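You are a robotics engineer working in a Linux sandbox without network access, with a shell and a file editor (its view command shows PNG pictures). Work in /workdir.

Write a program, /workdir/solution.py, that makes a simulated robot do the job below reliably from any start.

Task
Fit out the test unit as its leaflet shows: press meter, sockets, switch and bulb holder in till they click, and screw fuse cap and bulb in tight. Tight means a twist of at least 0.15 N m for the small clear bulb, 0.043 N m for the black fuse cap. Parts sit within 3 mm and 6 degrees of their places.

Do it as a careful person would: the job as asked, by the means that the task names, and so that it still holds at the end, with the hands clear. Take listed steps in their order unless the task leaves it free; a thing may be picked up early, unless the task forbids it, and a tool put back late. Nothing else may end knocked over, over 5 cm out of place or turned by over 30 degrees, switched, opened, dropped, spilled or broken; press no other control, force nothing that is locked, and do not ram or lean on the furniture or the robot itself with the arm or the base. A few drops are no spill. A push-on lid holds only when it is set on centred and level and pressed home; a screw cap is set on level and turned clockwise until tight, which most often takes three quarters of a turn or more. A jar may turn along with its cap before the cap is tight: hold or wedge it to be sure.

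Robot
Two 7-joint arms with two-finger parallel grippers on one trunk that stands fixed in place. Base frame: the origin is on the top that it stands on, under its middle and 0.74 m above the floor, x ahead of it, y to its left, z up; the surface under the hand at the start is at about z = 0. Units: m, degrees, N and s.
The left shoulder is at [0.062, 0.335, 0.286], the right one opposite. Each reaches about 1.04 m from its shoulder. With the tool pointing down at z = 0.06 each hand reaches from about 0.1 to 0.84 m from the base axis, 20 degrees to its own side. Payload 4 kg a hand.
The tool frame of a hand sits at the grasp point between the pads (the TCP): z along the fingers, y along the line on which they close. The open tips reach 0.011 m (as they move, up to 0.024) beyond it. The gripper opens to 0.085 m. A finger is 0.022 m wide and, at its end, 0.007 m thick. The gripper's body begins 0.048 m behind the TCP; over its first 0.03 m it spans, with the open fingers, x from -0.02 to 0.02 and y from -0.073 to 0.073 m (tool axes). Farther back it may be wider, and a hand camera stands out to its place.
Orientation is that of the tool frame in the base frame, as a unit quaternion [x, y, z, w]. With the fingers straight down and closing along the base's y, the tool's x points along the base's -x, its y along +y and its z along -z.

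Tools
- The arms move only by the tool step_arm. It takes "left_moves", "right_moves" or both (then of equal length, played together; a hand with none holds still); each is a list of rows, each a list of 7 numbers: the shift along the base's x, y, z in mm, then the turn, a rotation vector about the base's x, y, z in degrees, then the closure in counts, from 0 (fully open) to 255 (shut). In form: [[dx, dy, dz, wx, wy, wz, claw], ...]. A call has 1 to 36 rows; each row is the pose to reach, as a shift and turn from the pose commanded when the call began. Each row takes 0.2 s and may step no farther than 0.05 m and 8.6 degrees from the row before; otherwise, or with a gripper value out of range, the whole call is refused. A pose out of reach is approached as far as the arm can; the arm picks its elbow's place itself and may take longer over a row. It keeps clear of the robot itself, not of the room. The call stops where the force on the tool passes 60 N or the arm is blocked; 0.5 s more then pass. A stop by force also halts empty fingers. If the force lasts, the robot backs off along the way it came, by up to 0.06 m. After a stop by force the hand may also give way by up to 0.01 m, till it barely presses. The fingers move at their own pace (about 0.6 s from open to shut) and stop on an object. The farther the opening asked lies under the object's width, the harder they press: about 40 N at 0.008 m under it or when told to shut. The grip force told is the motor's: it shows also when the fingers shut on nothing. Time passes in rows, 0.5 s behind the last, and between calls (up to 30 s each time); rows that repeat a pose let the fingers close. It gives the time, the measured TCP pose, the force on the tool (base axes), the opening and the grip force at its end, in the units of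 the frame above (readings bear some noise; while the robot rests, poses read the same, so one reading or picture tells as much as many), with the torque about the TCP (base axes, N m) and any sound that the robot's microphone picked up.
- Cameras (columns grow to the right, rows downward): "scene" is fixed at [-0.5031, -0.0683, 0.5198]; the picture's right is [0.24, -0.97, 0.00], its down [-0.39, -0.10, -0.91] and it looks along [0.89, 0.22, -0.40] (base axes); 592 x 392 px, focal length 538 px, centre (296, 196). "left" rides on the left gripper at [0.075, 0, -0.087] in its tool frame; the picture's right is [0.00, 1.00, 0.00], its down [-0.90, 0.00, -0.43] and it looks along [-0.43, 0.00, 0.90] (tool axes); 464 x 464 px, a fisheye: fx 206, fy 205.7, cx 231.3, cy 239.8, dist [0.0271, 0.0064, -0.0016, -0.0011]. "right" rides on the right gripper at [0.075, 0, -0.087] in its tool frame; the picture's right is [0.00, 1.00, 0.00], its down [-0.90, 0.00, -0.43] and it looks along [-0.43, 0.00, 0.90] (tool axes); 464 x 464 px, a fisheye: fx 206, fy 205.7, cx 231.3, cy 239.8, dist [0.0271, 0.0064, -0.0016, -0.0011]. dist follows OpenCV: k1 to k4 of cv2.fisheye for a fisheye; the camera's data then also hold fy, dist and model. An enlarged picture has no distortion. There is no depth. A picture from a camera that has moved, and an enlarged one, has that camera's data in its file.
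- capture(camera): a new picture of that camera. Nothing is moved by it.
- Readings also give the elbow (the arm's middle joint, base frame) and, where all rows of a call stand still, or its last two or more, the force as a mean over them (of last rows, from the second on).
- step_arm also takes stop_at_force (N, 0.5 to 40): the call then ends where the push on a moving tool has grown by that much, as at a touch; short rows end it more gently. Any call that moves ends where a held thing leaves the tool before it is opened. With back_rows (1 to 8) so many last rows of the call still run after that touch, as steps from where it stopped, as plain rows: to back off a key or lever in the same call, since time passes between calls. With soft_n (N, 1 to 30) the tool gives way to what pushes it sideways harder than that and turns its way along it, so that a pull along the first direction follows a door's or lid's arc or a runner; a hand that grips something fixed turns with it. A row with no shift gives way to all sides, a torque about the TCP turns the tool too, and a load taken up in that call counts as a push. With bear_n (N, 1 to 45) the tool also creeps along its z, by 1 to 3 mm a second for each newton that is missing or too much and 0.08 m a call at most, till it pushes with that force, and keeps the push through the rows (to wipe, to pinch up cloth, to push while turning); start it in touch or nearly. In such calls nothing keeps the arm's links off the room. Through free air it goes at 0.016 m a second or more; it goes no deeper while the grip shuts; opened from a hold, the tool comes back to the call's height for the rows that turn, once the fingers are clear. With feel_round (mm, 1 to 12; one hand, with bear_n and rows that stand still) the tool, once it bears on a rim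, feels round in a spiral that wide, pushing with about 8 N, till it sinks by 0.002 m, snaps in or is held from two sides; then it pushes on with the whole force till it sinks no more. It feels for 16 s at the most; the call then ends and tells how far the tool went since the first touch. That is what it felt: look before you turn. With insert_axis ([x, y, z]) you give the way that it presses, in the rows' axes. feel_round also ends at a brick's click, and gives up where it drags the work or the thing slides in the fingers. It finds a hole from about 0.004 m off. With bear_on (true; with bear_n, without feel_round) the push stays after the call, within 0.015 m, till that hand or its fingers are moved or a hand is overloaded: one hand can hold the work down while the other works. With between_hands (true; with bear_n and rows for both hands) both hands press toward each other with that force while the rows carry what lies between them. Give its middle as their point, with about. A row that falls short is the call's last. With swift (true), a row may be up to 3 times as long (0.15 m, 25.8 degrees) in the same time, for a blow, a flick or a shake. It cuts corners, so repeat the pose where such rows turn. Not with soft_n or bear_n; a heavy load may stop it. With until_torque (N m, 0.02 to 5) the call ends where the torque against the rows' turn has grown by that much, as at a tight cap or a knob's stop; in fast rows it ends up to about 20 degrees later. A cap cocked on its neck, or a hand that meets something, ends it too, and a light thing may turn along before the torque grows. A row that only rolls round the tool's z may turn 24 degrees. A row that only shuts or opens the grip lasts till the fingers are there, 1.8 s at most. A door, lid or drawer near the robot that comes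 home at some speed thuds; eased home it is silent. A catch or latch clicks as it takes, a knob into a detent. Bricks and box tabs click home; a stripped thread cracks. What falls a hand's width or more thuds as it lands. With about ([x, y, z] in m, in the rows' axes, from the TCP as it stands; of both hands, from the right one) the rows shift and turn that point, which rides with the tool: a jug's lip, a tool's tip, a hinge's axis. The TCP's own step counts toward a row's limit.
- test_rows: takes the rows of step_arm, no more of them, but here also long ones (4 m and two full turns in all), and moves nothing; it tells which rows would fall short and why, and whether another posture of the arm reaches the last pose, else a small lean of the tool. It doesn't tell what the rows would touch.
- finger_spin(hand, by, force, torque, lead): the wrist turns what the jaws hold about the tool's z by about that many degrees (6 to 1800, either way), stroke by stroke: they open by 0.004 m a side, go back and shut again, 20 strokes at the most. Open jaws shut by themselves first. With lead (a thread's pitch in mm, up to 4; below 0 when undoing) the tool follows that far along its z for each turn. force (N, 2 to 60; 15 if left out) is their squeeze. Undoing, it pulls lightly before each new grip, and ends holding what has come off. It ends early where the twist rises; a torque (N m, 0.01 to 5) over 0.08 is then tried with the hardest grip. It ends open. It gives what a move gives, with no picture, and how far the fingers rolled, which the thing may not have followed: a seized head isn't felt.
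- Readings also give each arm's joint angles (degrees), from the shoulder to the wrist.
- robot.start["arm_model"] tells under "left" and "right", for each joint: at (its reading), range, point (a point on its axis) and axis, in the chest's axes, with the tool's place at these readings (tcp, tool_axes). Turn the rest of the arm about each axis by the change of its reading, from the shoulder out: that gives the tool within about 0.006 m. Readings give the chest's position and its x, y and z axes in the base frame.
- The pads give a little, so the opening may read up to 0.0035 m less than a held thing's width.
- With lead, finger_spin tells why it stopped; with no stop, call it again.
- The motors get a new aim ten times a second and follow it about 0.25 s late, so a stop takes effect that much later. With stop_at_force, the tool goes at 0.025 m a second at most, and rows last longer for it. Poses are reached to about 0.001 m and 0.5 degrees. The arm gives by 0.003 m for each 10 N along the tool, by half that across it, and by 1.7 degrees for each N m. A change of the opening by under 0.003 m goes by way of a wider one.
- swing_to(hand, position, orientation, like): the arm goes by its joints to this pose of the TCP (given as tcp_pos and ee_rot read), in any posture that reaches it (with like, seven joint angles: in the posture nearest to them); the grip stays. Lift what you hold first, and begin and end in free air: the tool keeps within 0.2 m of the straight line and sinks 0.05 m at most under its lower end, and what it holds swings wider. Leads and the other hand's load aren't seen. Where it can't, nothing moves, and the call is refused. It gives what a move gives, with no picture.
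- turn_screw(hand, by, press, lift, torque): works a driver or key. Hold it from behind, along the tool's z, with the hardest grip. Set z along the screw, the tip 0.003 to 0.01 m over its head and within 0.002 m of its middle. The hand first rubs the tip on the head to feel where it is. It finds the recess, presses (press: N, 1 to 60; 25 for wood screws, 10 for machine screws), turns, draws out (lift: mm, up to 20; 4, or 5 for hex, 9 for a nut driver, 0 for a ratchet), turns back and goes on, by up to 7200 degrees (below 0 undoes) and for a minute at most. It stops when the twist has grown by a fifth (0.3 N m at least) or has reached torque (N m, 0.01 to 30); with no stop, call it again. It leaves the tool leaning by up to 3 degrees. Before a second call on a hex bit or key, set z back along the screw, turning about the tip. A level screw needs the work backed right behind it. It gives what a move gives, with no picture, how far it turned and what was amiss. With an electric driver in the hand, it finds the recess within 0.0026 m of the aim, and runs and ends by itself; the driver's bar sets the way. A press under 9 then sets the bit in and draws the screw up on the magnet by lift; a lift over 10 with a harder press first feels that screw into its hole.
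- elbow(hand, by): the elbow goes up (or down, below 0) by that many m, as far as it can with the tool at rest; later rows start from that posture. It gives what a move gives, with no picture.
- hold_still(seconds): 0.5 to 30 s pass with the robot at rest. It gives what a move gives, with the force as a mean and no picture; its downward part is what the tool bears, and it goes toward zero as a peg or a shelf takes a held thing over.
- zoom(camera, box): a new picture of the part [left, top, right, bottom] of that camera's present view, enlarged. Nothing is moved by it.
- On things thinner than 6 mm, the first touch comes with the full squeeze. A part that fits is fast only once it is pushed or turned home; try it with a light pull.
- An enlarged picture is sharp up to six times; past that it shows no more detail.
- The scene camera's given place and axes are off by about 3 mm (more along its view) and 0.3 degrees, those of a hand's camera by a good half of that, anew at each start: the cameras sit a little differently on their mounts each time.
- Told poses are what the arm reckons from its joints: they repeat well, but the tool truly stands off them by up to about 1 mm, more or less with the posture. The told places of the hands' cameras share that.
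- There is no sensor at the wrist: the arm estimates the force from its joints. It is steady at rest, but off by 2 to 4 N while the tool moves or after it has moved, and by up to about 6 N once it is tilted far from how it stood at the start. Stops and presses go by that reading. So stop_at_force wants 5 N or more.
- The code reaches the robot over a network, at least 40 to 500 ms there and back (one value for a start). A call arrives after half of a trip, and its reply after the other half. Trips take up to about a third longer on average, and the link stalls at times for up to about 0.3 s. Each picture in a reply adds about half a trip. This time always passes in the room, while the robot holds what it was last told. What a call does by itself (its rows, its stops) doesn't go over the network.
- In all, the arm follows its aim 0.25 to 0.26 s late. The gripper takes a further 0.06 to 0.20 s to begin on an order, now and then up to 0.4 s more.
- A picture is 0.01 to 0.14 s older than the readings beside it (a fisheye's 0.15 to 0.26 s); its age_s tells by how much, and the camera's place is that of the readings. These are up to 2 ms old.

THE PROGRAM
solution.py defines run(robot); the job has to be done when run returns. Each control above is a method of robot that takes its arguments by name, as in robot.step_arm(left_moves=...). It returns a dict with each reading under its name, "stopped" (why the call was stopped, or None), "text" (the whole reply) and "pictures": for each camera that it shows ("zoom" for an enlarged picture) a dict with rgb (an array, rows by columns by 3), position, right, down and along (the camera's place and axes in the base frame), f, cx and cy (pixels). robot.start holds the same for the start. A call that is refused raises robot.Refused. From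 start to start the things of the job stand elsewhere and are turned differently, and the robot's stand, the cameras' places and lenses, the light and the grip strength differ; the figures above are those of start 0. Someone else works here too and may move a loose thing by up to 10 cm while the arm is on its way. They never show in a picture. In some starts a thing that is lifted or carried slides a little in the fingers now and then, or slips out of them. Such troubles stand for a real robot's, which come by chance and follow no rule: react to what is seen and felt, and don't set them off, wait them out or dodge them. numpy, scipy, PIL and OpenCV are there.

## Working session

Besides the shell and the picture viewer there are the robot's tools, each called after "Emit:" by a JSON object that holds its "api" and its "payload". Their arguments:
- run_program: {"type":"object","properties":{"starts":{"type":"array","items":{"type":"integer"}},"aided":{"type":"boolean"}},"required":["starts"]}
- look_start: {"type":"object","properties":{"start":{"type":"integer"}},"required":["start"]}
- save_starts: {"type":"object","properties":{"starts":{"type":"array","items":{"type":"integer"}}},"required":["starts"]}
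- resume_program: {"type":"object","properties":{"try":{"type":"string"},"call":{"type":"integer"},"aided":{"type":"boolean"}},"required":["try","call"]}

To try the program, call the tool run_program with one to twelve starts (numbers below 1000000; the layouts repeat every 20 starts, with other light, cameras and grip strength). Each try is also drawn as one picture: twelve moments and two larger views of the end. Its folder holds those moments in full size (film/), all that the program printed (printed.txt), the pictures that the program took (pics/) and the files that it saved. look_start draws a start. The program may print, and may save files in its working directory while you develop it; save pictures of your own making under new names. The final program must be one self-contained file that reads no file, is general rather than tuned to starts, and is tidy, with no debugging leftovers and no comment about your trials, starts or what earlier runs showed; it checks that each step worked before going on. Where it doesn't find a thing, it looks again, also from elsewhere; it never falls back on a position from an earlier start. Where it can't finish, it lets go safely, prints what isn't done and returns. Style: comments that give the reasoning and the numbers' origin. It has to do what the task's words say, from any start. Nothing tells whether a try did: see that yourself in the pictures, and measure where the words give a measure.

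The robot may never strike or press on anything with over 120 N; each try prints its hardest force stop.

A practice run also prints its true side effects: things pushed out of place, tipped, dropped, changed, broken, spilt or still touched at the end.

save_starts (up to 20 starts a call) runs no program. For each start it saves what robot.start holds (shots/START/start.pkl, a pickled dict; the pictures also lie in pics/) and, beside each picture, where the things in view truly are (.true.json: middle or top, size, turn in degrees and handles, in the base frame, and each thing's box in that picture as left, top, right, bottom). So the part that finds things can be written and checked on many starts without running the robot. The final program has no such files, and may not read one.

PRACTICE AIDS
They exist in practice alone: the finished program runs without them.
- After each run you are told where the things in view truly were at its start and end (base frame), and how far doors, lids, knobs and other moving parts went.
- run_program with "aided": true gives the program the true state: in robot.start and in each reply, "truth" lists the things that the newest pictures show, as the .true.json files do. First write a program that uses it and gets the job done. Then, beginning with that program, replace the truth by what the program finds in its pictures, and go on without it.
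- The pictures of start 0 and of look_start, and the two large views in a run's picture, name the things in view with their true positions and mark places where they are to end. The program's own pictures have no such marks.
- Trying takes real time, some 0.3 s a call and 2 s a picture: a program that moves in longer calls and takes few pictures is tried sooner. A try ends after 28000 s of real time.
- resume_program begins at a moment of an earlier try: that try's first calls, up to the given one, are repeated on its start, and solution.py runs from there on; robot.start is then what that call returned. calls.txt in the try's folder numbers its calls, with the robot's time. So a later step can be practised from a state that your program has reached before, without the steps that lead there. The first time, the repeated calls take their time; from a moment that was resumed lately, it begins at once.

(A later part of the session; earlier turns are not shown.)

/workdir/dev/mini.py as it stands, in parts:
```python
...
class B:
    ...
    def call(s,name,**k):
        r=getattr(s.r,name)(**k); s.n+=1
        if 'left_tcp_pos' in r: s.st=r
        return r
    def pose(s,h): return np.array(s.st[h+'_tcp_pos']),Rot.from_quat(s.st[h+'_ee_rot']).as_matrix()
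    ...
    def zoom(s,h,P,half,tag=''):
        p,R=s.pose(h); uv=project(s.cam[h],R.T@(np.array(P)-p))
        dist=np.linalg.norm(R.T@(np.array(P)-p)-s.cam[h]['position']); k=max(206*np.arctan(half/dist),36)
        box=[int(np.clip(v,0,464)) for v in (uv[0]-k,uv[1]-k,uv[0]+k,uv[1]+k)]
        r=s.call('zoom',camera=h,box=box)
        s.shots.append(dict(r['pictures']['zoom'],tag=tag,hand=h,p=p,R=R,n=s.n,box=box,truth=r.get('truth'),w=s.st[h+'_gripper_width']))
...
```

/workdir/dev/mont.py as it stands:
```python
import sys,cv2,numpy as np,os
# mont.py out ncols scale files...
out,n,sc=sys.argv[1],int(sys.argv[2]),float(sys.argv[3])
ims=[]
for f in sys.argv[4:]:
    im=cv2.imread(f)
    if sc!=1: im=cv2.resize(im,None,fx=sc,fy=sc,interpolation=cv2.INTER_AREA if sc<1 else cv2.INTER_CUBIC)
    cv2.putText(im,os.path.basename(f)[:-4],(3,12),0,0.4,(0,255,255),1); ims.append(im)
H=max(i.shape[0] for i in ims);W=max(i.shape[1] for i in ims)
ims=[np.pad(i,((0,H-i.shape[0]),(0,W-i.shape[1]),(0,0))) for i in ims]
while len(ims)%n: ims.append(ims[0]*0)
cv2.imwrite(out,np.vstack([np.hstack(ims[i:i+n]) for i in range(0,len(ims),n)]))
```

```bash
cd /workdir && grep -v ' go err' runs/009_start11/log.txt | cut -c1-420 | sed 's/the commanded pose now lies.*//'
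```

```text
===== switch
   TRUTH [0.373, -0.24, 0.013] -139.0 0 [0.0, 0.026]
   TRUTH [0.325, 0.063, 0.073] -90.0 0 [0.06, 0.086]
12 centre 16.5 [0.3268, 0.0644, 0.0996] F [0.4, -0.5, -1.2] M [0.04, -0.06, 0.07] w 0.0187 37.9 []
   TRUTH [0.326, 0.064, 0.073] -90.0 0 [0.06, 0.086]
14 down 21.0 [0.3268, 0.064, 0.0856] F [0.0, 0.3, -0.6] M [-0.07, -0.11, 0.07] w 0.0187 37.9 ["stopped in row 18 (right hand): the force on the tool changed by as much as was asked; 
   TRUTH [0.326, 0.064, 0.059] -90.0 0 [0.046, 0.072]
16 press 22.5 [0.3268, 0.064, 0.0856] F [0.0, 0.2, -1.3] M [-0.05, -0.1, 0.06] w 0.0187 38.0 []
17 press 23.7 [0.3268, 0.0641, 0.0856] F [-0.7, -1.4, 3.4] M [-0.08, -0.05, 0.09] w 0.0187 37.9 []
18 press 25.0 [0.3268, 0.0641, 0.0856] F [-1.1, -1.8, 5.4] M [-0.1, -0.06, 0.09] w 0.0187 37.5 []
19 press 26.2 [0.3268, 0.0641, 0.0855] F [-1.3, -2.1, 7.4] M [-0.15, -0.02, 0.1] w 0.0187 37.9 []
20 press 27.5 [0.3269, 0.064, 0.085] F [-1.2, -2.5, 8.6] M [-0.18, 0.03, 0.1] w 0.0187 37.8 []
21 press 28.7 [0.3269, 0.064, 0.0822] F [-1.8, -1.9, 6.1] M [-0.16, -0.06, 0.07] w 0.0187 37.8 ['heard: snap']
22 press 30.0 [0.3268, 0.0641, 0.0816] F [-1.1, -2.1, 6.2] M [-0.1, 0.02, 0.11] w 0.0187 37.7 []
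23 press 31.2 [0.3268, 0.0641, 0.0815] F [-2.8, -2.5, 8.0] M [-0.14, 0.05, 0.1] w 0.0187 37.8 []
24 press 32.5 [0.3268, 0.0641, 0.0814] F [-3.4, -3.4, 11.9] M [-0.21, 0.07, 0.1] w 0.0187 37.4 []
25 press 33.8 [0.3268, 0.0641, 0.0814] F [-3.6, -4.1, 14.2] M [-0.16, 0.13, 0.08] w 0.0187 38.0 []
26 press 35.1 [0.3267, 0.0642, 0.0814] F [-2.2, -4.6, 16.0] M [-0.18, 0.15, 0.09] w 0.0187 37.7 []
27 press 36.3 [0.3268, 0.0642, 0.0814] F [-3.7, -5.3, 18.0] M [-0.2, 0.23, 0.08] w 0.0187 37.8 []
28 press 37.6 [0.3267, 0.0642, 0.0813] F [-2.3, -5.8, 19.4] M [-0.2, 0.25, 0.08] w 0.0187 37.7 []
29 press 38.8 [0.3268, 0.0642, 0.0813] F [-4.0, -6.6, 21.7] M [-0.21, 0.27, 0.05] w 0.0187 37.9 []
30 press 40.1 [0.3268, 0.0643, 0.0813] F [-4.8, -7.6, 25.9] M [-0.27, 0.26, 0.08] w 0.0187 37.7 []
31 press 41.4 [0.3267, 0.0643, 0.0813] F [-3.3, -7.7, 27.5] M [-0.32, 0.32, 0.09] w 0.0187 37.7 []
32 press 42.6 [0.3268, 0.0643, 0.0812] F [-5.2, -8.6, 30.1] M [-0.32, 0.31, 0.08] w 0.0187 37.6 []
33 press 43.9 [0.3267, 0.0643, 0.0811] F [-4.0, -9.2, 31.6] M [-0.28, 0.31, 0.04] w 0.0187 37.3 []
34 press 45.1 [0.3268, 0.0642, 0.0807] F [-4.2, -9.8, 33.6] M [-0.27, 0.31, 0.06] w 0.0187 38.1 []
35 press 46.4 [0.3269, 0.0643, 0.0804] F [-4.6, -10.2, 35.9] M [-0.37, 0.28, 0.07] w 0.0187 37.6 []
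36 press 47.6 [0.3269, 0.0644, 0.08] F [-4.5, -10.8, 37.5] M [-0.33, 0.31, 0.03] w 0.0187 38.3 []
   TRUTH [0.326, 0.064, 0.055] -90.0 1 [0.042, 0.067]
38 relax 49.1 [0.3269, 0.0643, 0.0801] F [-1.5, -4.9, 16.3] M [-0.21, 0.14, 0.05] w 0.0187 37.4 []
39 pull 50.3 [0.3269, 0.0643, 0.0801] F [-0.9, -4.1, 14.3] M [-0.22, 0.16, 0.04] w 0.0187 37.6 []
40 pull 51.6 [0.3269, 0.0643, 0.0801] F [-0.9, -3.8, 12.0] M [-0.15, 0.13, 0.04] w 0.0187 37.9 []
41 pull 52.9 [0.3269, 0.0643, 0.0801] F [0.0, -2.7, 8.0] M [-0.11, 0.14, 0.03] w 0.0187 37.8 []
42 relax 54.1 [0.3269, 0.0643, 0.0801] F [-1.3, -4.7, 16.2] M [-0.21, 0.22, 0.03] w 0.0187 38.2 []
   TRUTH [0.326, 0.064, 0.055] -90.0 1 [0.042, 0.068]
   TRUTH [0.326, 0.064, 0.055] -90.0 0 [0.042, 0.068]
===== fuse
   TRUTH [0.4, -0.195, 0.017] 170.0 1 [0.001, 0.034]
   TRUTH [0.421, -0.094, 0.048] 170.0 1 [0.032, 0.065]
57 centre 72.3 [0.419, -0.0921, 0.0779] F [-0.1, -0.5, -2.2] M [0.21, -0.11, -0.02] w 0.0161 37.8 []
   TRUTH [0.42, -0.093, 0.048] 170.0 1 [0.032, 0.065]
59 stand 76.2 [0.4195, -0.0918, 0.0523] F [2.5, 0.8, 0.9] M [-0.16, 0.35, 0.27] w 0.0161 37.6 ["stopped in row 15 (right hand): the force on the tool changed by as much as was asked; 
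   TRUTH [0.42, -0.093, 0.023] 169.0 1 [0.006, 0.039]
61 up 79.6 [0.4191, -0.0922, 0.1727] F [0.4, 1.6, -1.7] M [-0.23, 0.08, -0.09] w 0.0161 37.4 []
   TRUTH [0.327, 0.024, 0.082] 169.0 1 [0.065, 0.098]
65 centre 83.4 [0.3258, 0.0261, 0.1112] F [0.5, 1.6, 0.4] M [-0.32, 0.04, 0.06] w 0.0161 37.6 []
   TRUTH [0.326, 0.025, 0.082] 169.0 1 [0.065, 0.098]
67 down 89.8 [0.3258, 0.0258, 0.0881] F [0.0, 1.0, 0.6] M [-0.1, -0.03, 0.06] w 0.0161 37.7 ["stopped in row 27 (right hand): the force on the tool changed by as much as was asked; 
   TRUTH [0.326, 0.025, 0.059] 168.0 0 [0.042, 0.075]
69 spin 111.8 [0.3256, 0.0247, 0.087] F [0.5, 2.1, -1.0] M [-0.26, 0.01, 0.04] w 0.0244 0.1 ['fingers rolled: 360.0', 'strokes: 3']
[-0.707, 0.708, -0.002, 0.003] [75.7, 37.0, 33.6, 106.0, -27.9, 45.0, -117.4]
   TRUTH [0.326, 0.025, 0.058] 166.0 0 [0.041, 0.074]
71 spin 150.5 [0.3258, 0.0246, 0.0862] F [1.8, 1.3, -1.3] M [-0.23, 0.36, 0.04] w 0.0244 0.1 ['fingers rolled: 326.0', 'strokes: 4', 'stopped: the twist at the wrist rose to the torque asked for']
[0.985, -0.173, 0.001, -0.004] [60.7, 34.2, 11.4, 105.6, -10.0, 40.6, -63.6]
   TRUTH [0.326, 0.025, 0.057] 175.0 0 [0.04, 0.073]
73 spin 161.7 [0.3256, 0.0247, 0.086] F [0.6, 0.6, -0.3] M [-0.16, 0.12, 0.03] w 0.0244 0.0 ['fingers rolled: 2.0', 'strokes: 2', 'stopped: the twist at the wrist rose to the torque asked for']
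[0.981, -0.192, 0.001, -0.004] [61.1, 34.3, 11.9, 105.6, -10.5, 40.7, -65.3]
   TRUTH [0.326, 0.025, 0.057] 172.0 0 [0.04, 0.073]
75 spin 173.1 [0.3255, 0.0248, 0.0859] F [0.1, 1.2, 0.2] M [-0.21, 0.07, -0.02] w 0.0244 0.1 ['fingers rolled: 2.0', 'strokes: 2', 'stopped: the twist at the wrist rose to the torque asked for']
[0.978, -0.209, 0.001, -0.004] [61.4, 34.3, 12.4, 105.7, -11.0, 40.7, -66.9]
   TRUTH [0.326, 0.025, 0.057] 171.0 0 [0.04, 0.073]
77 spin 184.4 [0.3255, 0.0247, 0.0857] F [-0.5, 0.4, 0.2] M [-0.08, -0.25, 0.08] w 0.0244 0.1 ['fingers rolled: 2.0', 'strokes: 2', 'stopped: the twist at the wrist rose to the torque asked for']
[0.975, -0.221, 0.0, -0.005] [61.6, 34.3, 12.7, 105.8, -11.3, 40.6, -68.1]
   TRUTH [0.326, 0.025, 0.057] 172.0 0 [0.04, 0.073]
   TRUTH [0.326, 0.025, 0.057] 172.0 0 [0.04, 0.073]
===== holder
   TRUTH [0.185, 0.052, 0.019] 39.0 0 [0.0, 0.038]
   TRUTH [0.392, 0.047, 0.079] 90.0 0 [0.059, 0.098]
92 centre 203.1 [0.3919, 0.049, 0.1005] F [0.5, -0.1, -1.4] M [0.08, -0.04, 0.06] w 0.0389 38.4 []
   TRUTH [0.392, 0.049, 0.079] 90.0 0 [0.059, 0.098]
94 down 207.9 [0.3921, 0.048, 0.0851] F [-0.4, -0.7, -1.4] M [-0.08, -0.19, 0.17] w 0.0389 37.8 ['heard: snap', "stopped in row 19 (right hand): the force on the tool changed by as much as was asked; 
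   TRUTH [0.392, 0.048, 0.063] 90.0 0 [0.044, 0.082]
96 press 209.4 [0.3921, 0.0481, 0.0851] F [-1.2, -2.2, 0.2] M [-0.04, -0.15, 0.13] w 0.0389 38.0 []
97 press 210.7 [0.3921, 0.0481, 0.0851] F [-1.4, -2.7, 1.8] M [-0.07, -0.14, 0.13] w 0.0389 37.5 []
98 press 211.9 [0.392, 0.0481, 0.0851] F [-2.6, -4.4, 5.9] M [-0.09, -0.1, 0.09] w 0.0389 37.7 []
99 press 213.2 [0.392, 0.0481, 0.0852] F [-2.2, -4.1, 5.8] M [-0.06, -0.07, 0.13] w 0.0389 37.9 []
100 press 214.4 [0.392, 0.0481, 0.0852] F [-3.1, -4.9, 8.7] M [-0.12, -0.06, 0.13] w 0.0389 37.9 []
101 press 215.7 [0.392, 0.0481, 0.0852] F [-3.5, -5.7, 10.8] M [-0.08, -0.06, 0.16] w 0.0389 37.9 []
102 press 216.9 [0.392, 0.0481, 0.0851] F [-3.9, -6.0, 12.6] M [-0.13, -0.04, 0.14] w 0.0389 37.7 []
103 press 218.2 [0.392, 0.0481, 0.0851] F [-4.6, -6.9, 15.9] M [-0.2, -0.06, 0.11] w 0.0389 38.0 []
104 press 219.5 [0.392, 0.0481, 0.0851] F [-4.5, -7.5, 18.1] M [-0.22, 0.01, 0.06] w 0.0389 37.4 []
105 press 220.7 [0.392, 0.0481, 0.085] F [-5.1, -8.0, 19.8] M [-0.25, -0.04, 0.06] w 0.0389 37.6 []
106 press 222.0 [0.392, 0.0482, 0.0849] F [-5.4, -8.2, 21.8] M [-0.31, -0.05, 0.07] w 0.0389 37.8 []
107 press 223.2 [0.392, 0.0484, 0.0842] F [-5.4, -8.3, 22.8] M [-0.36, -0.11, 0.06] w 0.0389 37.4 []
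108 press 224.5 [0.3925, 0.0482, 0.0825] F [-5.3, -8.4, 22.3] M [-0.3, -0.02, 0.08] w 0.0389 37.7 []
109 press 225.7 [0.3926, 0.0482, 0.0822] F [-5.5, -8.7, 23.8] M [-0.36, 0.02, 0.09] w 0.0389 37.5 []
110 press 227.0 [0.3926, 0.0482, 0.082] F [-5.8, -9.4, 26.7] M [-0.36, 0.08, 0.09] w 0.0389 37.9 []
111 press 228.2 [0.3926, 0.0482, 0.082] F [-6.2, -9.9, 28.9] M [-0.37, 0.1, 0.11] w 0.0389 37.8 []
112 press 229.5 [0.3927, 0.0483, 0.082] F [-6.6, -10.3, 30.8] M [-0.41, 0.1, 0.14] w 0.0389 38.1 []
113 press 230.7 [0.3927, 0.0483, 0.0819] F [-7.0, -10.7, 32.5] M [-0.44, 0.12, 0.14] w 0.0389 37.9 []
114 press 232.0 [0.3928, 0.0483, 0.0818] F [-7.5, -11.3, 34.1] M [-0.42, 0.08, 0.12] w 0.0389 37.7 []
115 press 233.3 [0.3928, 0.0483, 0.0817] F [-8.5, -12.4, 38.0] M [-0.43, 0.1, 0.11] w 0.0389 37.9 []
   TRUTH [0.392, 0.048, 0.063] 90.0 0 [0.044, 0.082]
117 relax 234.8 [0.3928, 0.0483, 0.0818] F [-4.2, -6.1, 15.8] M [-0.28, -0.12, 0.13] w 0.0389 37.8 []
118 pull 236.0 [0.3927, 0.0483, 0.0818] F [-4.0, -6.1, 14.1] M [-0.21, -0.06, 0.12] w 0.0389 37.7 []
119 pull 237.2 [0.3927, 0.0483, 0.0818] F [-3.5, -5.3, 12.1] M [-0.2, -0.07, 0.15] w 0.0389 38.1 []
120 pull 238.5 [0.3927, 0.0482, 0.0818] F [-3.2, -5.1, 10.4] M [-0.12, -0.08, 0.12] w 0.0389 37.7 []
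121 relax 239.7 [0.3927, 0.0482, 0.0818] F [-4.3, -6.5, 16.3] M [-0.19, -0.04, 0.14] w 0.0389 38.1 []
   TRUTH [0.392, 0.048, 0.063] 90.0 0 [0.044, 0.082]
   TRUTH [0.392, 0.048, 0.063] 90.0 0 [0.044, 0.082]
===== clear bulb
   TRUTH [0.241, -0.071, 0.038] 37.0 0 [0.001, 0.075]
   TRUTH [0.419, -0.146, 0.068] 37.0 0 [0.031, 0.106]
136 centre 257.8 [0.42, -0.1477, 0.0947] F [-0.6, 0.6, -0.3] M [-0.1, -0.01, 0.08] w 0.0444 14.5 []
   TRUTH [0.42, -0.147, 0.069] 37.0 0 [0.031, 0.106]
138 stand 261.8 [0.4208, -0.1477, 0.0675] F [-0.2, 0.0, 0.9] M [-0.01, 0.0, 0.08] w 0.0444 15.0 ["stopped in row 15 (right hand): the force on the tool changed by as much as was asked; 
   TRUTH [0.421, -0.147, 0.041] 37.0 0 [0.004, 0.078]
140 up 265.1 [0.4199, -0.1471, 0.1873] F [-0.5, 1.6, 0.0] M [-0.24, -0.12, -0.21] w 0.0444 14.4 []
   TRUTH [0.392, 0.048, 0.124] 37.0 0 [0.087, 0.162]
144 centre 268.9 [0.3918, 0.0475, 0.1504] F [0.1, 0.0, -1.6] M [0.01, 0.02, 0.03] w 0.0444 15.0 []
   TRUTH [0.392, 0.048, 0.124] 37.0 0 [0.087, 0.162]
146 down 274.0 [0.392, 0.0475, 0.1341] F [1.6, -0.7, 0.2] M [0.07, 0.23, 0.16] w 0.0444 14.6 ["stopped in row 21 (right hand): the force on the tool changed by as much as was asked; 
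   TRUTH [0.392, 0.048, 0.108] 37.0 0 [0.071, 0.145]
148 spin 297.3 [0.3919, 0.0479, 0.1308] F [-1.6, -0.3, 0.4] M [0.07, -0.26, 0.09] w 0.064 0.1 ['fingers rolled: 360.0', 'strokes: 3']
[0.709, -0.705, 0.0, -0.001] [65.3, 37.8, 27.1, 90.7, -19.5, 56.2, -121.9]
   TRUTH [0.392, 0.048, 0.104] 38.0 0 [0.067, 0.142]
150 spin 330.2 [0.3914, 0.048, 0.128] F [0.8, 0.3, -1.8] M [0.02, 0.14, -0.02] w 0.064 0.1 ['fingers rolled: 360.0', 'strokes: 3']
[0.71, -0.705, -0.002, 0.001] [64.1, 37.9, 25.3, 90.6, -18.8, 55.8, -122.3]
   TRUTH [0.392, 0.048, 0.101] 38.0 0 [0.064, 0.138]
152 spin 371.9 [0.3921, 0.0477, 0.1253] F [1.3, 0.2, -1.6] M [-0.1, 0.2, -0.03] w 0.064 0.2 ['fingers rolled: 323.0', 'strokes: 4', 'stopped: the twist at the wrist rose to the torque asked for']
[0.977, -0.211, -0.003, -0.001] [52.8, 36.7, 7.2, 90.2, -5.8, 53.6, -68.0]
   TRUTH [0.392, 0.048, 0.097] 44.0 0 [0.06, 0.134]
154 spin 384.0 [0.3919, 0.0476, 0.1258] F [-0.2, 1.2, -0.3] M [-0.11, -0.04, 0.03] w 0.064 0.0 ['fingers rolled: 2.0', 'strokes: 2', 'stopped: the twist at the wrist rose to the torque asked for']
[0.972, -0.235, -0.003, -0.003] [53.2, 36.5, 7.8, 90.5, -6.4, 53.3, -70.2]
   TRUTH [0.392, 0.048, 0.097] 41.0 0 [0.06, 0.134]
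156 spin 396.1 [0.392, 0.0478, 0.1262] F [0.0, 0.3, -0.6] M [-0.06, -0.03, 0.03] w 0.064 0.1 ['fingers rolled: 2.0', 'strokes: 2', 'stopped: the twist at the wrist rose to the torque asked for']
[0.966, -0.258, -0.004, -0.004] [53.5, 36.5, 8.5, 90.5, -7.0, 53.4, -72.4]
   TRUTH [0.392, 0.048, 0.097] 40.0 0 [0.06, 0.134]
   TRUTH [0.392, 0.048, 0.097] 40.0 0 [0.06, 0.134]
===== black socket
   TRUTH [0.374, 0.263, 0.015] -90.0 1 [0.0, 0.029]
   TRUTH [0.326, 0.172, 0.074] -90.0 1 [0.059, 0.089]
171 centre 415.3 [0.327, 0.1726, 0.1041] F [-1.5, 1.0, -1.8] M [-0.18, -0.22, 0.03] w 0.0352 37.7 []
   TRUTH [0.326, 0.172, 0.074] -90.0 0 [0.06, 0.089]
173 down 421.7 [0.3267, 0.172, 0.0803] F [-1.2, -0.6, -2.6] M [0.09, -0.1, 0.08] w 0.0348 37.5 ['heard: snap', "stopped in row 27 (right hand): the force on the tool changed by as much as was asked; 
   TRUTH [0.326, 0.172, 0.051] -90.0 0 [0.036, 0.065]
175 press 423.2 [0.3267, 0.1721, 0.0803] F [-0.3, 1.5, -2.9] M [-0.2, 0.06, 0.13] w 0.0348 38.1 []
176 press 424.4 [0.3267, 0.1721, 0.0803] F [0.0, -0.3, 0.5] M [0.0, 0.0, 0.05] w 0.0348 37.4 []
177 press 425.7 [0.3267, 0.1721, 0.0803] F [-0.1, -1.3, 3.9] M [0.01, 0.16, 0.03] w 0.0348 38.1 []
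178 press 426.9 [0.3267, 0.1721, 0.0803] F [-1.0, -3.1, 6.8] M [0.04, 0.13, 0.01] w 0.0348 37.3 []
179 press 428.2 [0.3267, 0.1721, 0.0803] F [-1.1, -3.1, 7.8] M [-0.05, 0.1, 0.04] w 0.0348 37.9 []
180 press 429.5 [0.3267, 0.1721, 0.0803] F [-1.2, -4.0, 9.5] M [-0.05, 0.16, 0.02] w 0.0348 37.9 []
181 press 430.8 [0.3267, 0.1721, 0.0803] F [-1.6, -4.7, 10.3] M [-0.05, 0.14, 0.04] w 0.0348 37.6 []
182 press 432.0 [0.3267, 0.1721, 0.0803] F [-2.5, -6.6, 15.0] M [-0.11, 0.15, 0.0] w 0.0348 37.5 []
183 press 433.3 [0.3267, 0.1721, 0.0803] F [-2.7, -6.4, 16.2] M [-0.16, 0.12, 0.05] w 0.0348 37.2 []
184 press 434.5 [0.3267, 0.1721, 0.0803] F [-3.2, -6.4, 17.8] M [-0.22, 0.06, 0.01] w 0.0348 37.7 []
185 press 435.8 [0.3266, 0.1721, 0.0803] F [-3.3, -7.0, 19.8] M [-0.28, 0.07, 0.02] w 0.0348 37.4 []
186 press 437.0 [0.3266, 0.1721, 0.0803] F [-3.6, -7.3, 21.2] M [-0.34, 0.08, 0.07] w 0.0348 38.2 []
187 press 438.3 [0.3266, 0.1722, 0.0803] F [-4.2, -9.1, 24.9] M [-0.34, 0.06, 0.07] w 0.0352 38.1 []
188 press 439.6 [0.3266, 0.1722, 0.0803] F [-4.4, -9.5, 26.6] M [-0.4, 0.07, 0.06] w 0.0352 38.2 []
189 press 440.8 [0.3266, 0.1722, 0.0802] F [-4.9, -10.0, 27.8] M [-0.46, 0.05, 0.07] w 0.0352 37.6 []
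190 press 442.1 [0.3266, 0.1722, 0.0802] F [-5.4, -10.6, 29.5] M [-0.5, 0.01, 0.06] w 0.0352 38.0 []
191 press 443.4 [0.3266, 0.1723, 0.0801] F [-5.5, -10.9, 31.7] M [-0.54, 0.05, 0.01] w 0.0348 37.1 []
192 press 444.6 [0.3266, 0.1723, 0.08] F [-5.9, -11.7, 33.3] M [-0.55, 0.0, -0.01] w 0.0348 37.6 []
193 press 445.9 [0.3265, 0.1722, 0.0793] F [-5.7, -12.4, 35.0] M [-0.52, 0.06, 0.03] w 0.0348 38.0 []
194 press 447.1 [0.3265, 0.1722, 0.0792] F [-6.3, -13.0, 36.9] M [-0.53, 0.05, 0.02] w 0.0348 38.5 []
   TRUTH [0.326, 0.172, 0.051] -90.0 0 [0.036, 0.065]
196 relax 448.6 [0.3265, 0.1721, 0.0792] F [-3.5, -6.3, 17.8] M [-0.35, -0.08, 0.05] w 0.0348 37.8 []
197 pull 449.9 [0.3265, 0.1721, 0.0792] F [-3.5, -5.9, 16.4] M [-0.3, -0.13, 0.03] w 0.0348 37.4 []
198 pull 451.2 [0.3265, 0.1721, 0.0792] F [-3.0, -5.2, 14.5] M [-0.27, -0.12, 0.02] w 0.0348 38.1 []
199 pull 452.4 [0.3265, 0.1721, 0.0792] F [-2.9, -4.7, 12.9] M [-0.27, -0.15, 0.03] w 0.0348 38.1 []
200 relax 453.7 [0.3265, 0.1721, 0.0792] F [-3.6, -6.5, 18.0] M [-0.31, -0.08, 0.03] w 0.0348 37.8 []
   TRUTH [0.326, 0.172, 0.051] -90.0 0 [0.036, 0.065]
   TRUTH [0.326, 0.172, 0.051] -90.0 0 [0.036, 0.065]
```

View /workdir/runs/009_start11/film.png

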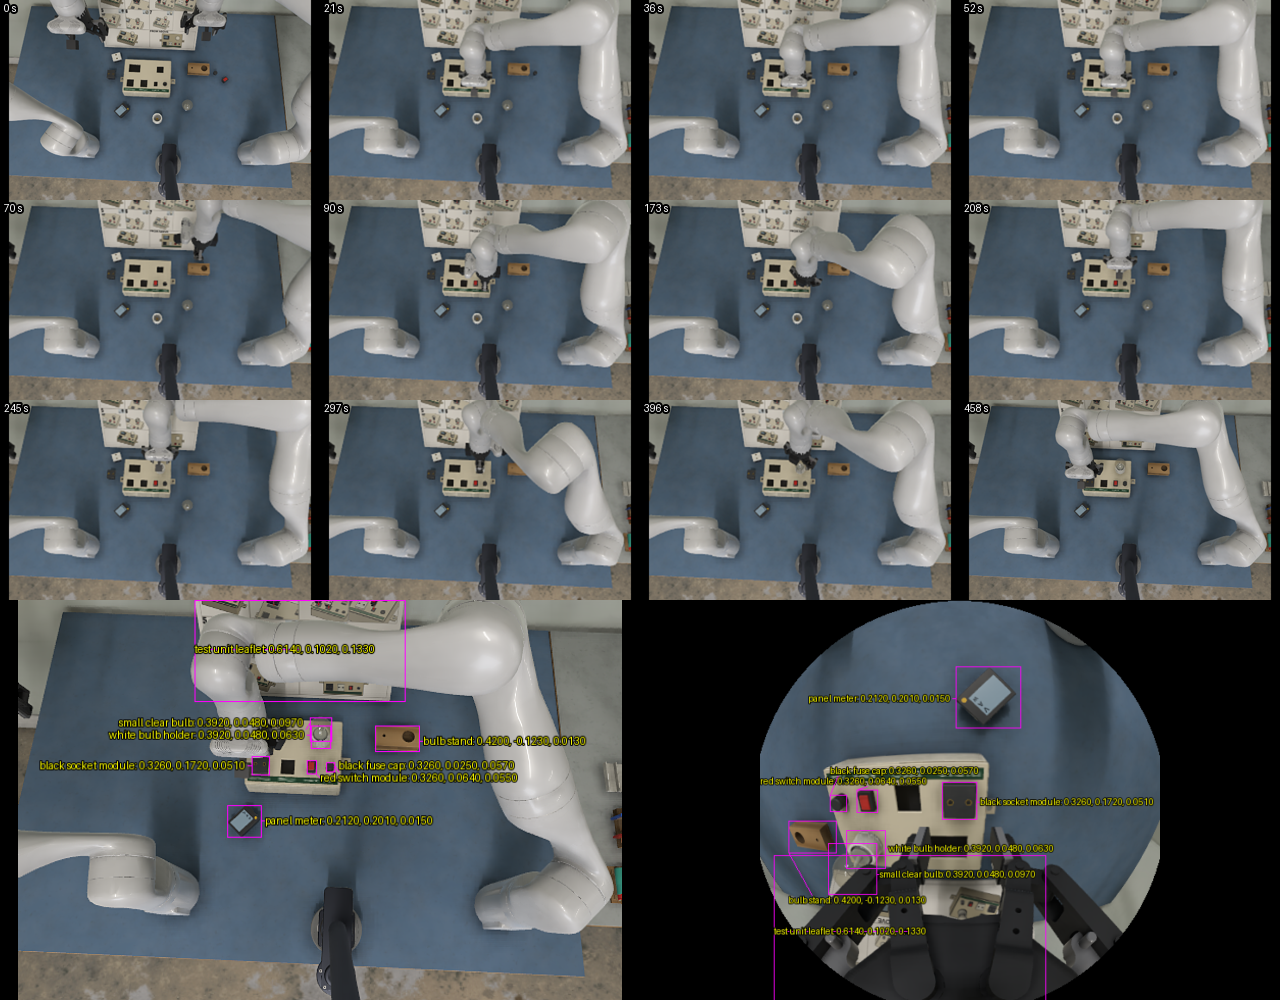

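```bash
cd /workdir
sed -n 66,75p runs/009_start11/calls.txt | cut -c1-200; sed -n 148,155p runs/009_start11/calls.txt | cut -c1-200
cat > dev/e7.py <<'EOF'
def L(*a): print(*a,file=open('log.txt','a'))
def run(robot):
    b=B(robot); h='right'; p,R=b.pose(h); name='fuse' if p[2]<.1 else 'clear bulb'
    def yaw(): 
        R=b.pose(h)[1]; return round(np.degrees(np.arctan2(-R[0,1],R[1,1])),2)
    def meas(tag,r0,pic):
        r=b.call('hold_still',seconds=2); t=''
        if pic: b.zoom(h,p,.04); t=[t for t in b.shots[-1]['truth'] if name in t['name']][0]['yaw']
        L(tag,yaw(),r['right_moment'],r['right_wrist_force'],r['right_gripper_force'],t,[l for l in (r0['text']+r['text']).split('\n') if 'heard' in l])
    r=b.call('step_arm',right_moves=[[0,0,0,0,0,0,255]]*3); meas('shut',r,1); L(r['text'])
    for i in range(44):
        r=b.call('step_arm',right_moves=[[0,0,0,0,0,-1 if i<20 else -2,255]]); meas(i,r,i%2)
EOF
cat dev/mini.py dev/e7.py > solution.py
```

```text
66 83.6 s zoom
67 89.8 s step_arm
68 90.0 s zoom
69 111.8 s finger_spin
70 112.0 s zoom
71 150.5 s finger_spin
72 150.7 s zoom
73 161.7 s finger_spin
74 161.8 s zoom
75 173.1 s finger_spin
148 297.3 s finger_spin
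149 297.4 s zoom
150 330.2 s finger_spin
151 330.4 s zoom
152 371.9 s finger_spin
153 372.0 s zoom
154 384.0 s finger_spin
155 384.2 s zoom
```

Emit:
{"api": "resume_program", "payload": {"try": "009_start11", "call": 71, "aided": true}}

```text
start 11: the program ran to its end; ended at 316 s after 115 calls; force stops 0; side effects: bt fuse is still touched; picture: runs/010_start11/film.png
truly, at the start (base frame, m): panel meter middle [0.212, 0.201, 0.015], turned -43.0 degrees; black socket module middle [0.374, 0.264, 0.015], turned -90.0 degrees; white socket module middle [0.458, 0.247, 0.015], turned -161.0 degrees; red switch module middle [0.373, -0.24, 0.013], turned -139.0 degrees; black fuse cap middle [0.399, -0.195, 0.017], turned 170.0 degrees; white bulb holder middle [0.184, 0.051, 0.019], turned 39.0 degrees; small clear bulb middle [0.24, -0.072, 0.037], turned 37.0 degrees; bulb stand middle [0.42, -0.123, 0.013], turned -90.0 degrees; test unit leaflet middle [0.614, 0.102, 0.133], turned -90.0 degrees
truly, at the end (base frame, m): panel meter middle [0.212, 0.201, 0.015], turned -43.0 degrees; black socket module middle [0.374, 0.264, 0.015], turned -90.0 degrees; white socket module middle [0.458, 0.247, 0.015], turned -161.0 degrees; red switch module middle [0.326, 0.064, 0.055], turned -90.0 degrees; black fuse cap middle [0.326, 0.025, 0.057], turned 169.0 degrees; white bulb holder middle [0.184, 0.051, 0.019], turned 39.0 degrees; small clear bulb middle [0.24, -0.072, 0.037], turned 37.0 degrees; bulb stand middle [0.42, -0.123, 0.013], turned -90.0 degrees; test unit leaflet middle [0.614, 0.102, 0.133], turned -90.0 degrees
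```

Emit:
{"api": "resume_program", "payload": {"try": "009_start11", "call": 152, "aided": true}}

```text
start 11: the program ran to its end; ended at 537 s after 115 calls; force stops 0; side effects: bt bulb is still touched; picture: runs/011_start11/film.png
truly, at the start (base frame, m): panel meter middle [0.212, 0.201, 0.015], turned -43.0 degrees; black socket module middle [0.374, 0.264, 0.015], turned -90.0 degrees; white socket module middle [0.458, 0.247, 0.015], turned -161.0 degrees; red switch module middle [0.373, -0.24, 0.013], turned -139.0 degrees; black fuse cap middle [0.399, -0.195, 0.017], turned 170.0 degrees; white bulb holder middle [0.184, 0.051, 0.019], turned 39.0 degrees; small clear bulb middle [0.24, -0.072, 0.037], turned 37.0 degrees; bulb stand middle [0.42, -0.123, 0.013], turned -90.0 degrees; test unit leaflet middle [0.614, 0.102, 0.133], turned -90.0 degrees
truly, at the end (base frame, m): panel meter middle [0.212, 0.201, 0.015], turned -43.0 degrees; black socket module middle [0.374, 0.264, 0.015], turned -90.0 degrees; white socket module middle [0.458, 0.247, 0.015], turned -161.0 degrees; red switch module middle [0.326, 0.064, 0.055], turned -90.0 degrees; black fuse cap middle [0.326, 0.025, 0.057], turned 172.0 degrees; white bulb holder middle [0.392, 0.048, 0.063], turned 90.0 degrees; small clear bulb middle [0.392, 0.048, 0.097], turned 37.0 degrees; bulb stand middle [0.42, -0.123, 0.013], turned -90.0 degrees; test unit leaflet middle [0.614, 0.102, 0.133], turned -90.0 degrees
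```

```bash
cd /workdir && ls runs; cat runs/010_start11/log.txt | cut -c1-200; grep -E '^[0-9s]' runs/011_start11/log.txt | cut -c1-200
```

```text
002_start14
003_start9
004_start11
005_start11
005_start14
005_start7
006_start9
007_start11
008_start5
009_start11
010_start11
011_start11
shut 160.08 [-0.26, 0.28, -0.01] [1.6, 1.6, -1.2] 37.5 175.0 []
time_s: 152.7
left_tcp_pos: [0.3006, 0.5497, 0.3303]
left_ee_rot: [-0.002, 1.0, 0.0, 0.0]
left_wrist_force: [-0.6, 0.3, -0.6]
left_mean force: [-0.57, 0.28, -0.81]
left_moment: [-0.07, -0.18, 0.17]
left_gripper_width: 0.0852
left_gripper_force: 0.1
left_joint angles: [84.1, -55.3, 56.5, 101.0, 46.8, 109.7, 156.2]
left_elbow: [0.033, 0.6718, 0.5301]
right_tcp_pos: [0.3261, 0.0247, 0.086]
right_ee_rot: [0.985, -0.173, 0.001, -0.004]
right_wrist_force: [1.6, 1.6, -1.3]
right_mean force: [1.81, 1.45, -1.12]
right_moment: [-0.26, 0.29, 0.0]
right_gripper_width: 0.0156
right_gripper_force: 37.9
right_joint angles: [60.7, 34.2, 11.4, 105.6, -10.0, 40.6, -63.6]
right_elbow: [0.1811, -0.1252, 0.633]
right joints allow a turn about the tool's z of: [160.0, -310.0]
chest position: [0.0002, -0.0001, 0.286]
chest axes: [[1.0, 0.0, 0.0], [0.0, 1.0, 0.0], [0.0, 0.0, 1.0]]
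0 159.38 [-0.37, 0.31, 0.1] [1.7, 2.1, -0.7] 38.0  []
1 158.68 [-0.35, 0.3, 0.13] [1.3, 1.8, -0.9] 38.4 174.0 []
2 157.4 [-0.38, 0.3, 0.11] [1.2, 1.5, -1.2] 38.3  []
3 156.46 [-0.42, 0.3, 0.06] [1.1, 1.6, -0.8] 37.9 172.0 []
4 155.51 [-0.41, 0.34, 0.04] [1.4, 1.8, 0.5] 37.8  []
5 154.35 [-0.48, 0.27, 0.04] [1.3, 2.7, 0.4] 38.3 170.0 []
6 153.51 [-0.46, 0.17, 0.04] [0.7, 2.5, 0.7] 38.2  []
7 152.46 [-0.32, 0.03, 0.11] [0.6, 1.8, 1.0] 37.9 169.0 []
8 151.76 [-0.1, 0.12, 0.07] [0.6, 0.5, 1.4] 37.7  []
9 150.46 [-0.17, 0.16, 0.08] [0.9, 0.9, 1.1] 37.5 169.0 []
10 149.73 [-0.17, 0.11, -0.02] [0.8, 1.3, 0.1] 37.8  []
11 148.54 [-0.04, 0.17, 0.04] [1.9, 0.5, 0.4] 37.7 169.0 []
12 147.95 [-0.1, 0.25, 0.29] [2.3, 0.9, 0.2] 37.5  []
13 146.54 [-0.13, 0.05, 0.33] [1.0, 0.9, -0.4] 37.9 168.0 []
14 145.56 [-0.22, 0.04, 0.27] [0.8, 0.9, -0.4] 37.4  []
15 144.62 [-0.16, 0.03, 0.27] [0.2, 0.8, -1.3] 37.7 168.0 []
16 143.53 [-0.26, -0.06, 0.23] [-0.1, 0.6, -1.2] 38.0  []
17 142.66 [-0.23, -0.07, 0.2] [-0.3, 0.4, -1.6] 38.0 168.0 []
18 141.57 [-0.22, -0.03, 0.17] [-0.6, 0.4, -1.0] 37.4  []
19 140.38 [-0.24, -0.02, 0.19] [-0.3, 0.6, -0.6] 37.8 169.0 []
20 138.67 [-0.17, -0.28, 0.2] [-1.5, 0.5, -0.8] 37.3  []
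21 136.46 [-0.14, -0.18, 0.17] [-1.1, 0.8, 0.0] 37.7 169.0 []
22 134.36 [-0.06, -0.2, 0.15] [-1.9, 1.0, 0.8] 37.8  []
23 132.35 [-0.17, -0.38, 0.17] [-1.5, -0.2, 1.5] 37.8 169.0 []
24 130.46 [-0.3, -0.32, 0.21] [-2.7, 2.1, 1.1] 37.7  []
25 128.41 [-0.22, -0.25, 0.05] [-1.1, 0.1, 1.3] 37.4 169.0 []
26 126.26 [0.04, -0.17, 0.04] [-1.9, 0.2, 0.3] 38.0  []
27 124.46 [0.0, -0.24, 0.17] [-1.7, -0.3, 0.1] 37.0 169.0 []
28 122.77 [-0.05, -0.27, 0.25] [-2.4, 1.0, -0.6] 37.7  []
29 120.51 [-0.13, -0.25, 0.25] [-1.5, 0.6, 0.9] 38.6 169.0 []
30 118.51 [-0.08, -0.2, 0.26] [-1.9, 0.8, 0.4] 37.8  []
31 116.91 [0.1, -0.12, 0.4] [-1.7, -0.3, 0.1] 37.4 168.0 []
32 114.5 [0.11, -0.11, 0.32] [-0.7, -0.8, 0.7] 38.3  []
33 112.84 [0.18, -0.03, 0.35] [-0.2, -1.3, 0.8] 37.7 168.0 []
34 110.68 [0.01, -0.06, 0.26] [-0.6, 0.0, 0.7] 38.1  []
35 108.55 [-0.04, -0.15, 0.22] [-0.9, 0.4, 1.1] 37.7 169.0 []
36 106.42 [-0.23, -0.27, 0.19] [-1.8, 0.7, -0.1] 37.7  []
37 104.54 [-0.12, -0.1, 0.13] [-1.4, 1.7, -0.1] 38.2 169.0 []
38 102.5 [-0.36, -0.14, 0.15] [-1.1, 1.7, -0.6] 37.7  []
39 100.3 [-0.4, -0.01, 0.1] [0.0, 2.7, -1.4] 37.8 169.0 []
40 98.19 [-0.23, 0.0, -0.09] [-0.2, 1.5, -1.9] 38.2  []
41 96.32 [-0.18, -0.1, -0.07] [-0.7, 1.8, -1.4] 37.8 169.0 []
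42 94.62 [-0.11, -0.06, 0.05] [-0.3, 0.6, -2.3] 37.8  []
43 92.51 [-0.2, -0.18, 0.17] [-0.7, 1.5, -2.7] 37.8 169.0 []
shut 155.4 [-0.06, 0.28, -0.14] [1.5, -0.4, -1.1] 36.8 44.0 []
0 154.93 [-0.12, 0.3, 0.17] [1.8, -0.1, -1.1] 37.3  []
1 154.12 [-0.18, 0.25, 0.14] [1.3, 0.6, -1.3] 36.7 43.0 []
2 152.82 [-0.09, 0.15, 0.19] [0.7, 0.3, -1.9] 37.0  []
3 152.09 [-0.13, 0.23, 0.19] [1.1, 0.6, -2.2] 36.9 42.0 []
4 151.04 [-0.05, 0.16, 0.25] [0.4, 0.2, -1.9] 36.5  []
5 149.73 [0.04, 0.19, 0.22] [0.6, 0.1, -2.2] 36.3 40.0 []
6 149.15 [-0.06, 0.22, 0.26] [1.1, 0.4, -2.2] 36.8  []
7 147.84 [-0.03, 0.16, 0.23] [1.1, 0.5, -1.9] 36.5 38.0 []
8 147.01 [-0.06, 0.15, 0.22] [1.1, 0.8, -2.2] 36.6  []
9 145.92 [-0.1, 0.2, 0.2] [1.3, 1.4, -1.2] 36.3 37.0 []
10 145.2 [-0.18, 0.11, 0.25] [0.6, 1.8, -1.9] 36.3  []
11 144.36 [-0.12, 0.05, 0.42] [-0.1, 1.2, -1.6] 35.8 37.0 []
12 143.64 [-0.07, 0.05, 0.5] [0.9, 0.6, -2.0] 35.1  []
13 142.91 [-0.01, 0.05, 0.62] [0.2, 0.8, -2.3] 35.5 37.0 []
14 142.08 [0.03, 0.11, 0.78] [0.4, 0.2, -2.6] 35.4  []
15 141.21 [0.01, 0.12, 0.94] [0.4, 0.8, -2.0] 36.1 37.0 []
16 140.23 [0.0, 0.12, 1.0] [0.8, 0.5, -1.8] 35.4  []
17 139.29 [-0.09, 0.04, 0.95] [-0.2, 1.3, -1.9] 35.9 37.0 []
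18 138.53 [-0.12, 0.03, 0.98] [-2.3, 0.4, -1.8] 36.4  []
19 137.55 [-0.06, 0.0, 1.03] [0.2, 0.9, -2.0] 36.3 37.0 []
20 135.59 [0.01, 0.12, 1.1] [0.4, 1.3, -1.6] 37.6  []
21 133.23 [-0.1, 0.03, 1.05] [1.0, -0.7, -1.3] 37.6 37.0 []
22 131.33 [-0.01, -0.05, 1.01] [-1.1, 1.9, -1.1] 37.5  []
23 129.18 [-0.05, -0.04, 1.0] [0.2, -1.1, -1.9] 38.1 37.0 []
24 127.13 [-0.05, 0.07, 0.97] [-0.7, 2.3, -2.2] 37.6  []
25 124.97 [-0.1, -0.02, 0.91] [0.0, 0.2, -2.4] 37.8 37.0 []
26 123.03 [0.07, -0.01, 0.81] [-1.4, 2.0, -2.1] 38.1  []
27 120.77 [0.1, 0.07, 0.59] [0.6, -0.8, -1.5] 37.3 37.0 []
28 118.66 [0.26, 0.0, 0.59] [-0.8, 0.7, -1.0] 37.1  []
29 116.24 [0.26, 0.16, 0.35] [2.3, -3.4, -0.5] 36.5 37.0 []
30 114.4 [0.3, 0.14, 0.42] [0.6, 0.1, -0.7] 35.9  []
31 112.84 [0.28, 0.11, 0.61] [0.8, -1.2, -1.0] 35.4 37.0 []
32 111.19 [0.19, -0.09, 0.87] [0.2, -0.3, -0.5] 35.8  []
33 109.28 [0.1, -0.12, 0.87] [0.5, -0.7, 0.7] 35.4 37.0 []
34 107.5 [0.03, -0.23, 1.02] [-0.6, 1.8, 0.2] 36.4  []
35 105.53 [-0.14, -0.25, 1.01] [-0.9, -0.1, 0.4] 37.2 37.0 []
36 103.65 [-0.09, -0.23, 1.1] [-0.8, 2.6, 0.7] 37.7  []
37 101.12 [-0.06, -0.15, 0.92] [-0.3, -0.3, 1.1] 37.7 37.0 []
38 99.41 [-0.06, -0.14, 0.91] [-0.1, 1.9, 0.2] 37.7  []
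39 97.22 [-0.06, 0.03, 0.73] [0.6, -1.7, 0.2] 38.0 37.0 []
40 94.94 [-0.06, -0.07, 0.7] [-0.3, 0.5, 0.2] 38.0  []
41 92.92 [0.03, -0.07, 0.78] [0.1, 2.5, 1.1] 37.6 37.0 []
42 90.81 [-0.1, -0.22, 0.58] [-1.6, 3.6, 0.8] 37.5  []
43 88.22 [-0.25, 0.0, 0.46] [-0.7, -1.4, 0.8] 36.8 37.0 []
```

```bash
cd /workdir
python3 -c "
import pickle,numpy as np
for s in range(20):
    d=pickle.load(open(f'shots/{s}/start.pkl','rb')); print(s,np.round(d['left_joint angles']).astype(int),np.round(d['right_joint angles']).astype(int))
print({k:v for k,v in d['pictures']['left'].items() if k!='rgb'})
"; python3 dev/mont.py view/a.png 3 0.75 shots/{1,4,5,6,9,13,15,18,19}/pics/000_scene.png
```

```text
0 [  20   19   55   94  -16   75 -142] [ 49  25   0  80   0  75 131]
1 [120 -34  70 102  32  91 127] [ -1  22 -42  85  15  78 138]
2 [  13   14   45   97  -10   74 -146] [ 41  18  -4  81   1  81 135]
3 [   1    8   32   93   -4   80 -149] [ 49  23   0  66   0  90 131]
4 [-41  23 -60  97  21  72 155] [ 27  12 -16  84   3  84 138]
5 [  -1   27   37   85  -16   74 -141] [ 46  20   1  74   0  86 134]
6 [  18   19   34   88  -11   76 -163] [ 44  20  -2  82   1  78 134]
7 [ -12   13   28   90   -6   78 -139] [ 51  27   0  77   0  76 129]
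8 [  -1   26   39   85  -16   75 -139] [ 48  23   0  79   0  78 132]
9 [118 -41  76  98  40  93 136] [ 34  16  -9  90   3  74 136]
10 [  20   14   50   94  -11   77 -148] [ 49  23   1  79  -1  78 132]
11 [119 -35  69 102  32  91 127] [ 12  25 -29  85  12  73 138]
12 [  25   16   58   88  -14   84 -147] [ 38  18  -7  88   2  74 135]
13 [  18   16   43   81  -11   87 -155] [ 48  22   0  73   0  85 132]
14 [-36  42 -89  86  42  92 130] [  4  23 -35  88  14  74 139]
15 [ -7  14 -37  91   9  78 149] [-13  18 -49  84  13  84 144]
16 [   4   19   31   82  -10   82 -153] [ 42  21  -4  90   1  70 134]
17 [-38  33 -75  91  32  81 141] [ -9  20 -46  92  15  74 141]
18 [  33   11   64  100  -10   75 -147] [ 48  22   1  78   0  81 133]
19 [ 13   9 -26  87   4  85 140] [-25  18 -58  97  16  74 144]
{'position': array([0.2816, 0.1171, 0.4543]), 'right': array([ 0.0028,  1.    , -0.0014]), 'down': array([ 0.9023, -0.002 ,  0.4311]), 'along': array([ 0.4311, -0.0025, -0.9023]), 'f': 206.0, 'cx': 231.3, 'cy': 239.8, 'fy': 205.7, 'dist': array([ 0.0271,  0.0064, -0.0016, -0.0011]), 'model': 'fisheye', 'age_s': 0.247}
```

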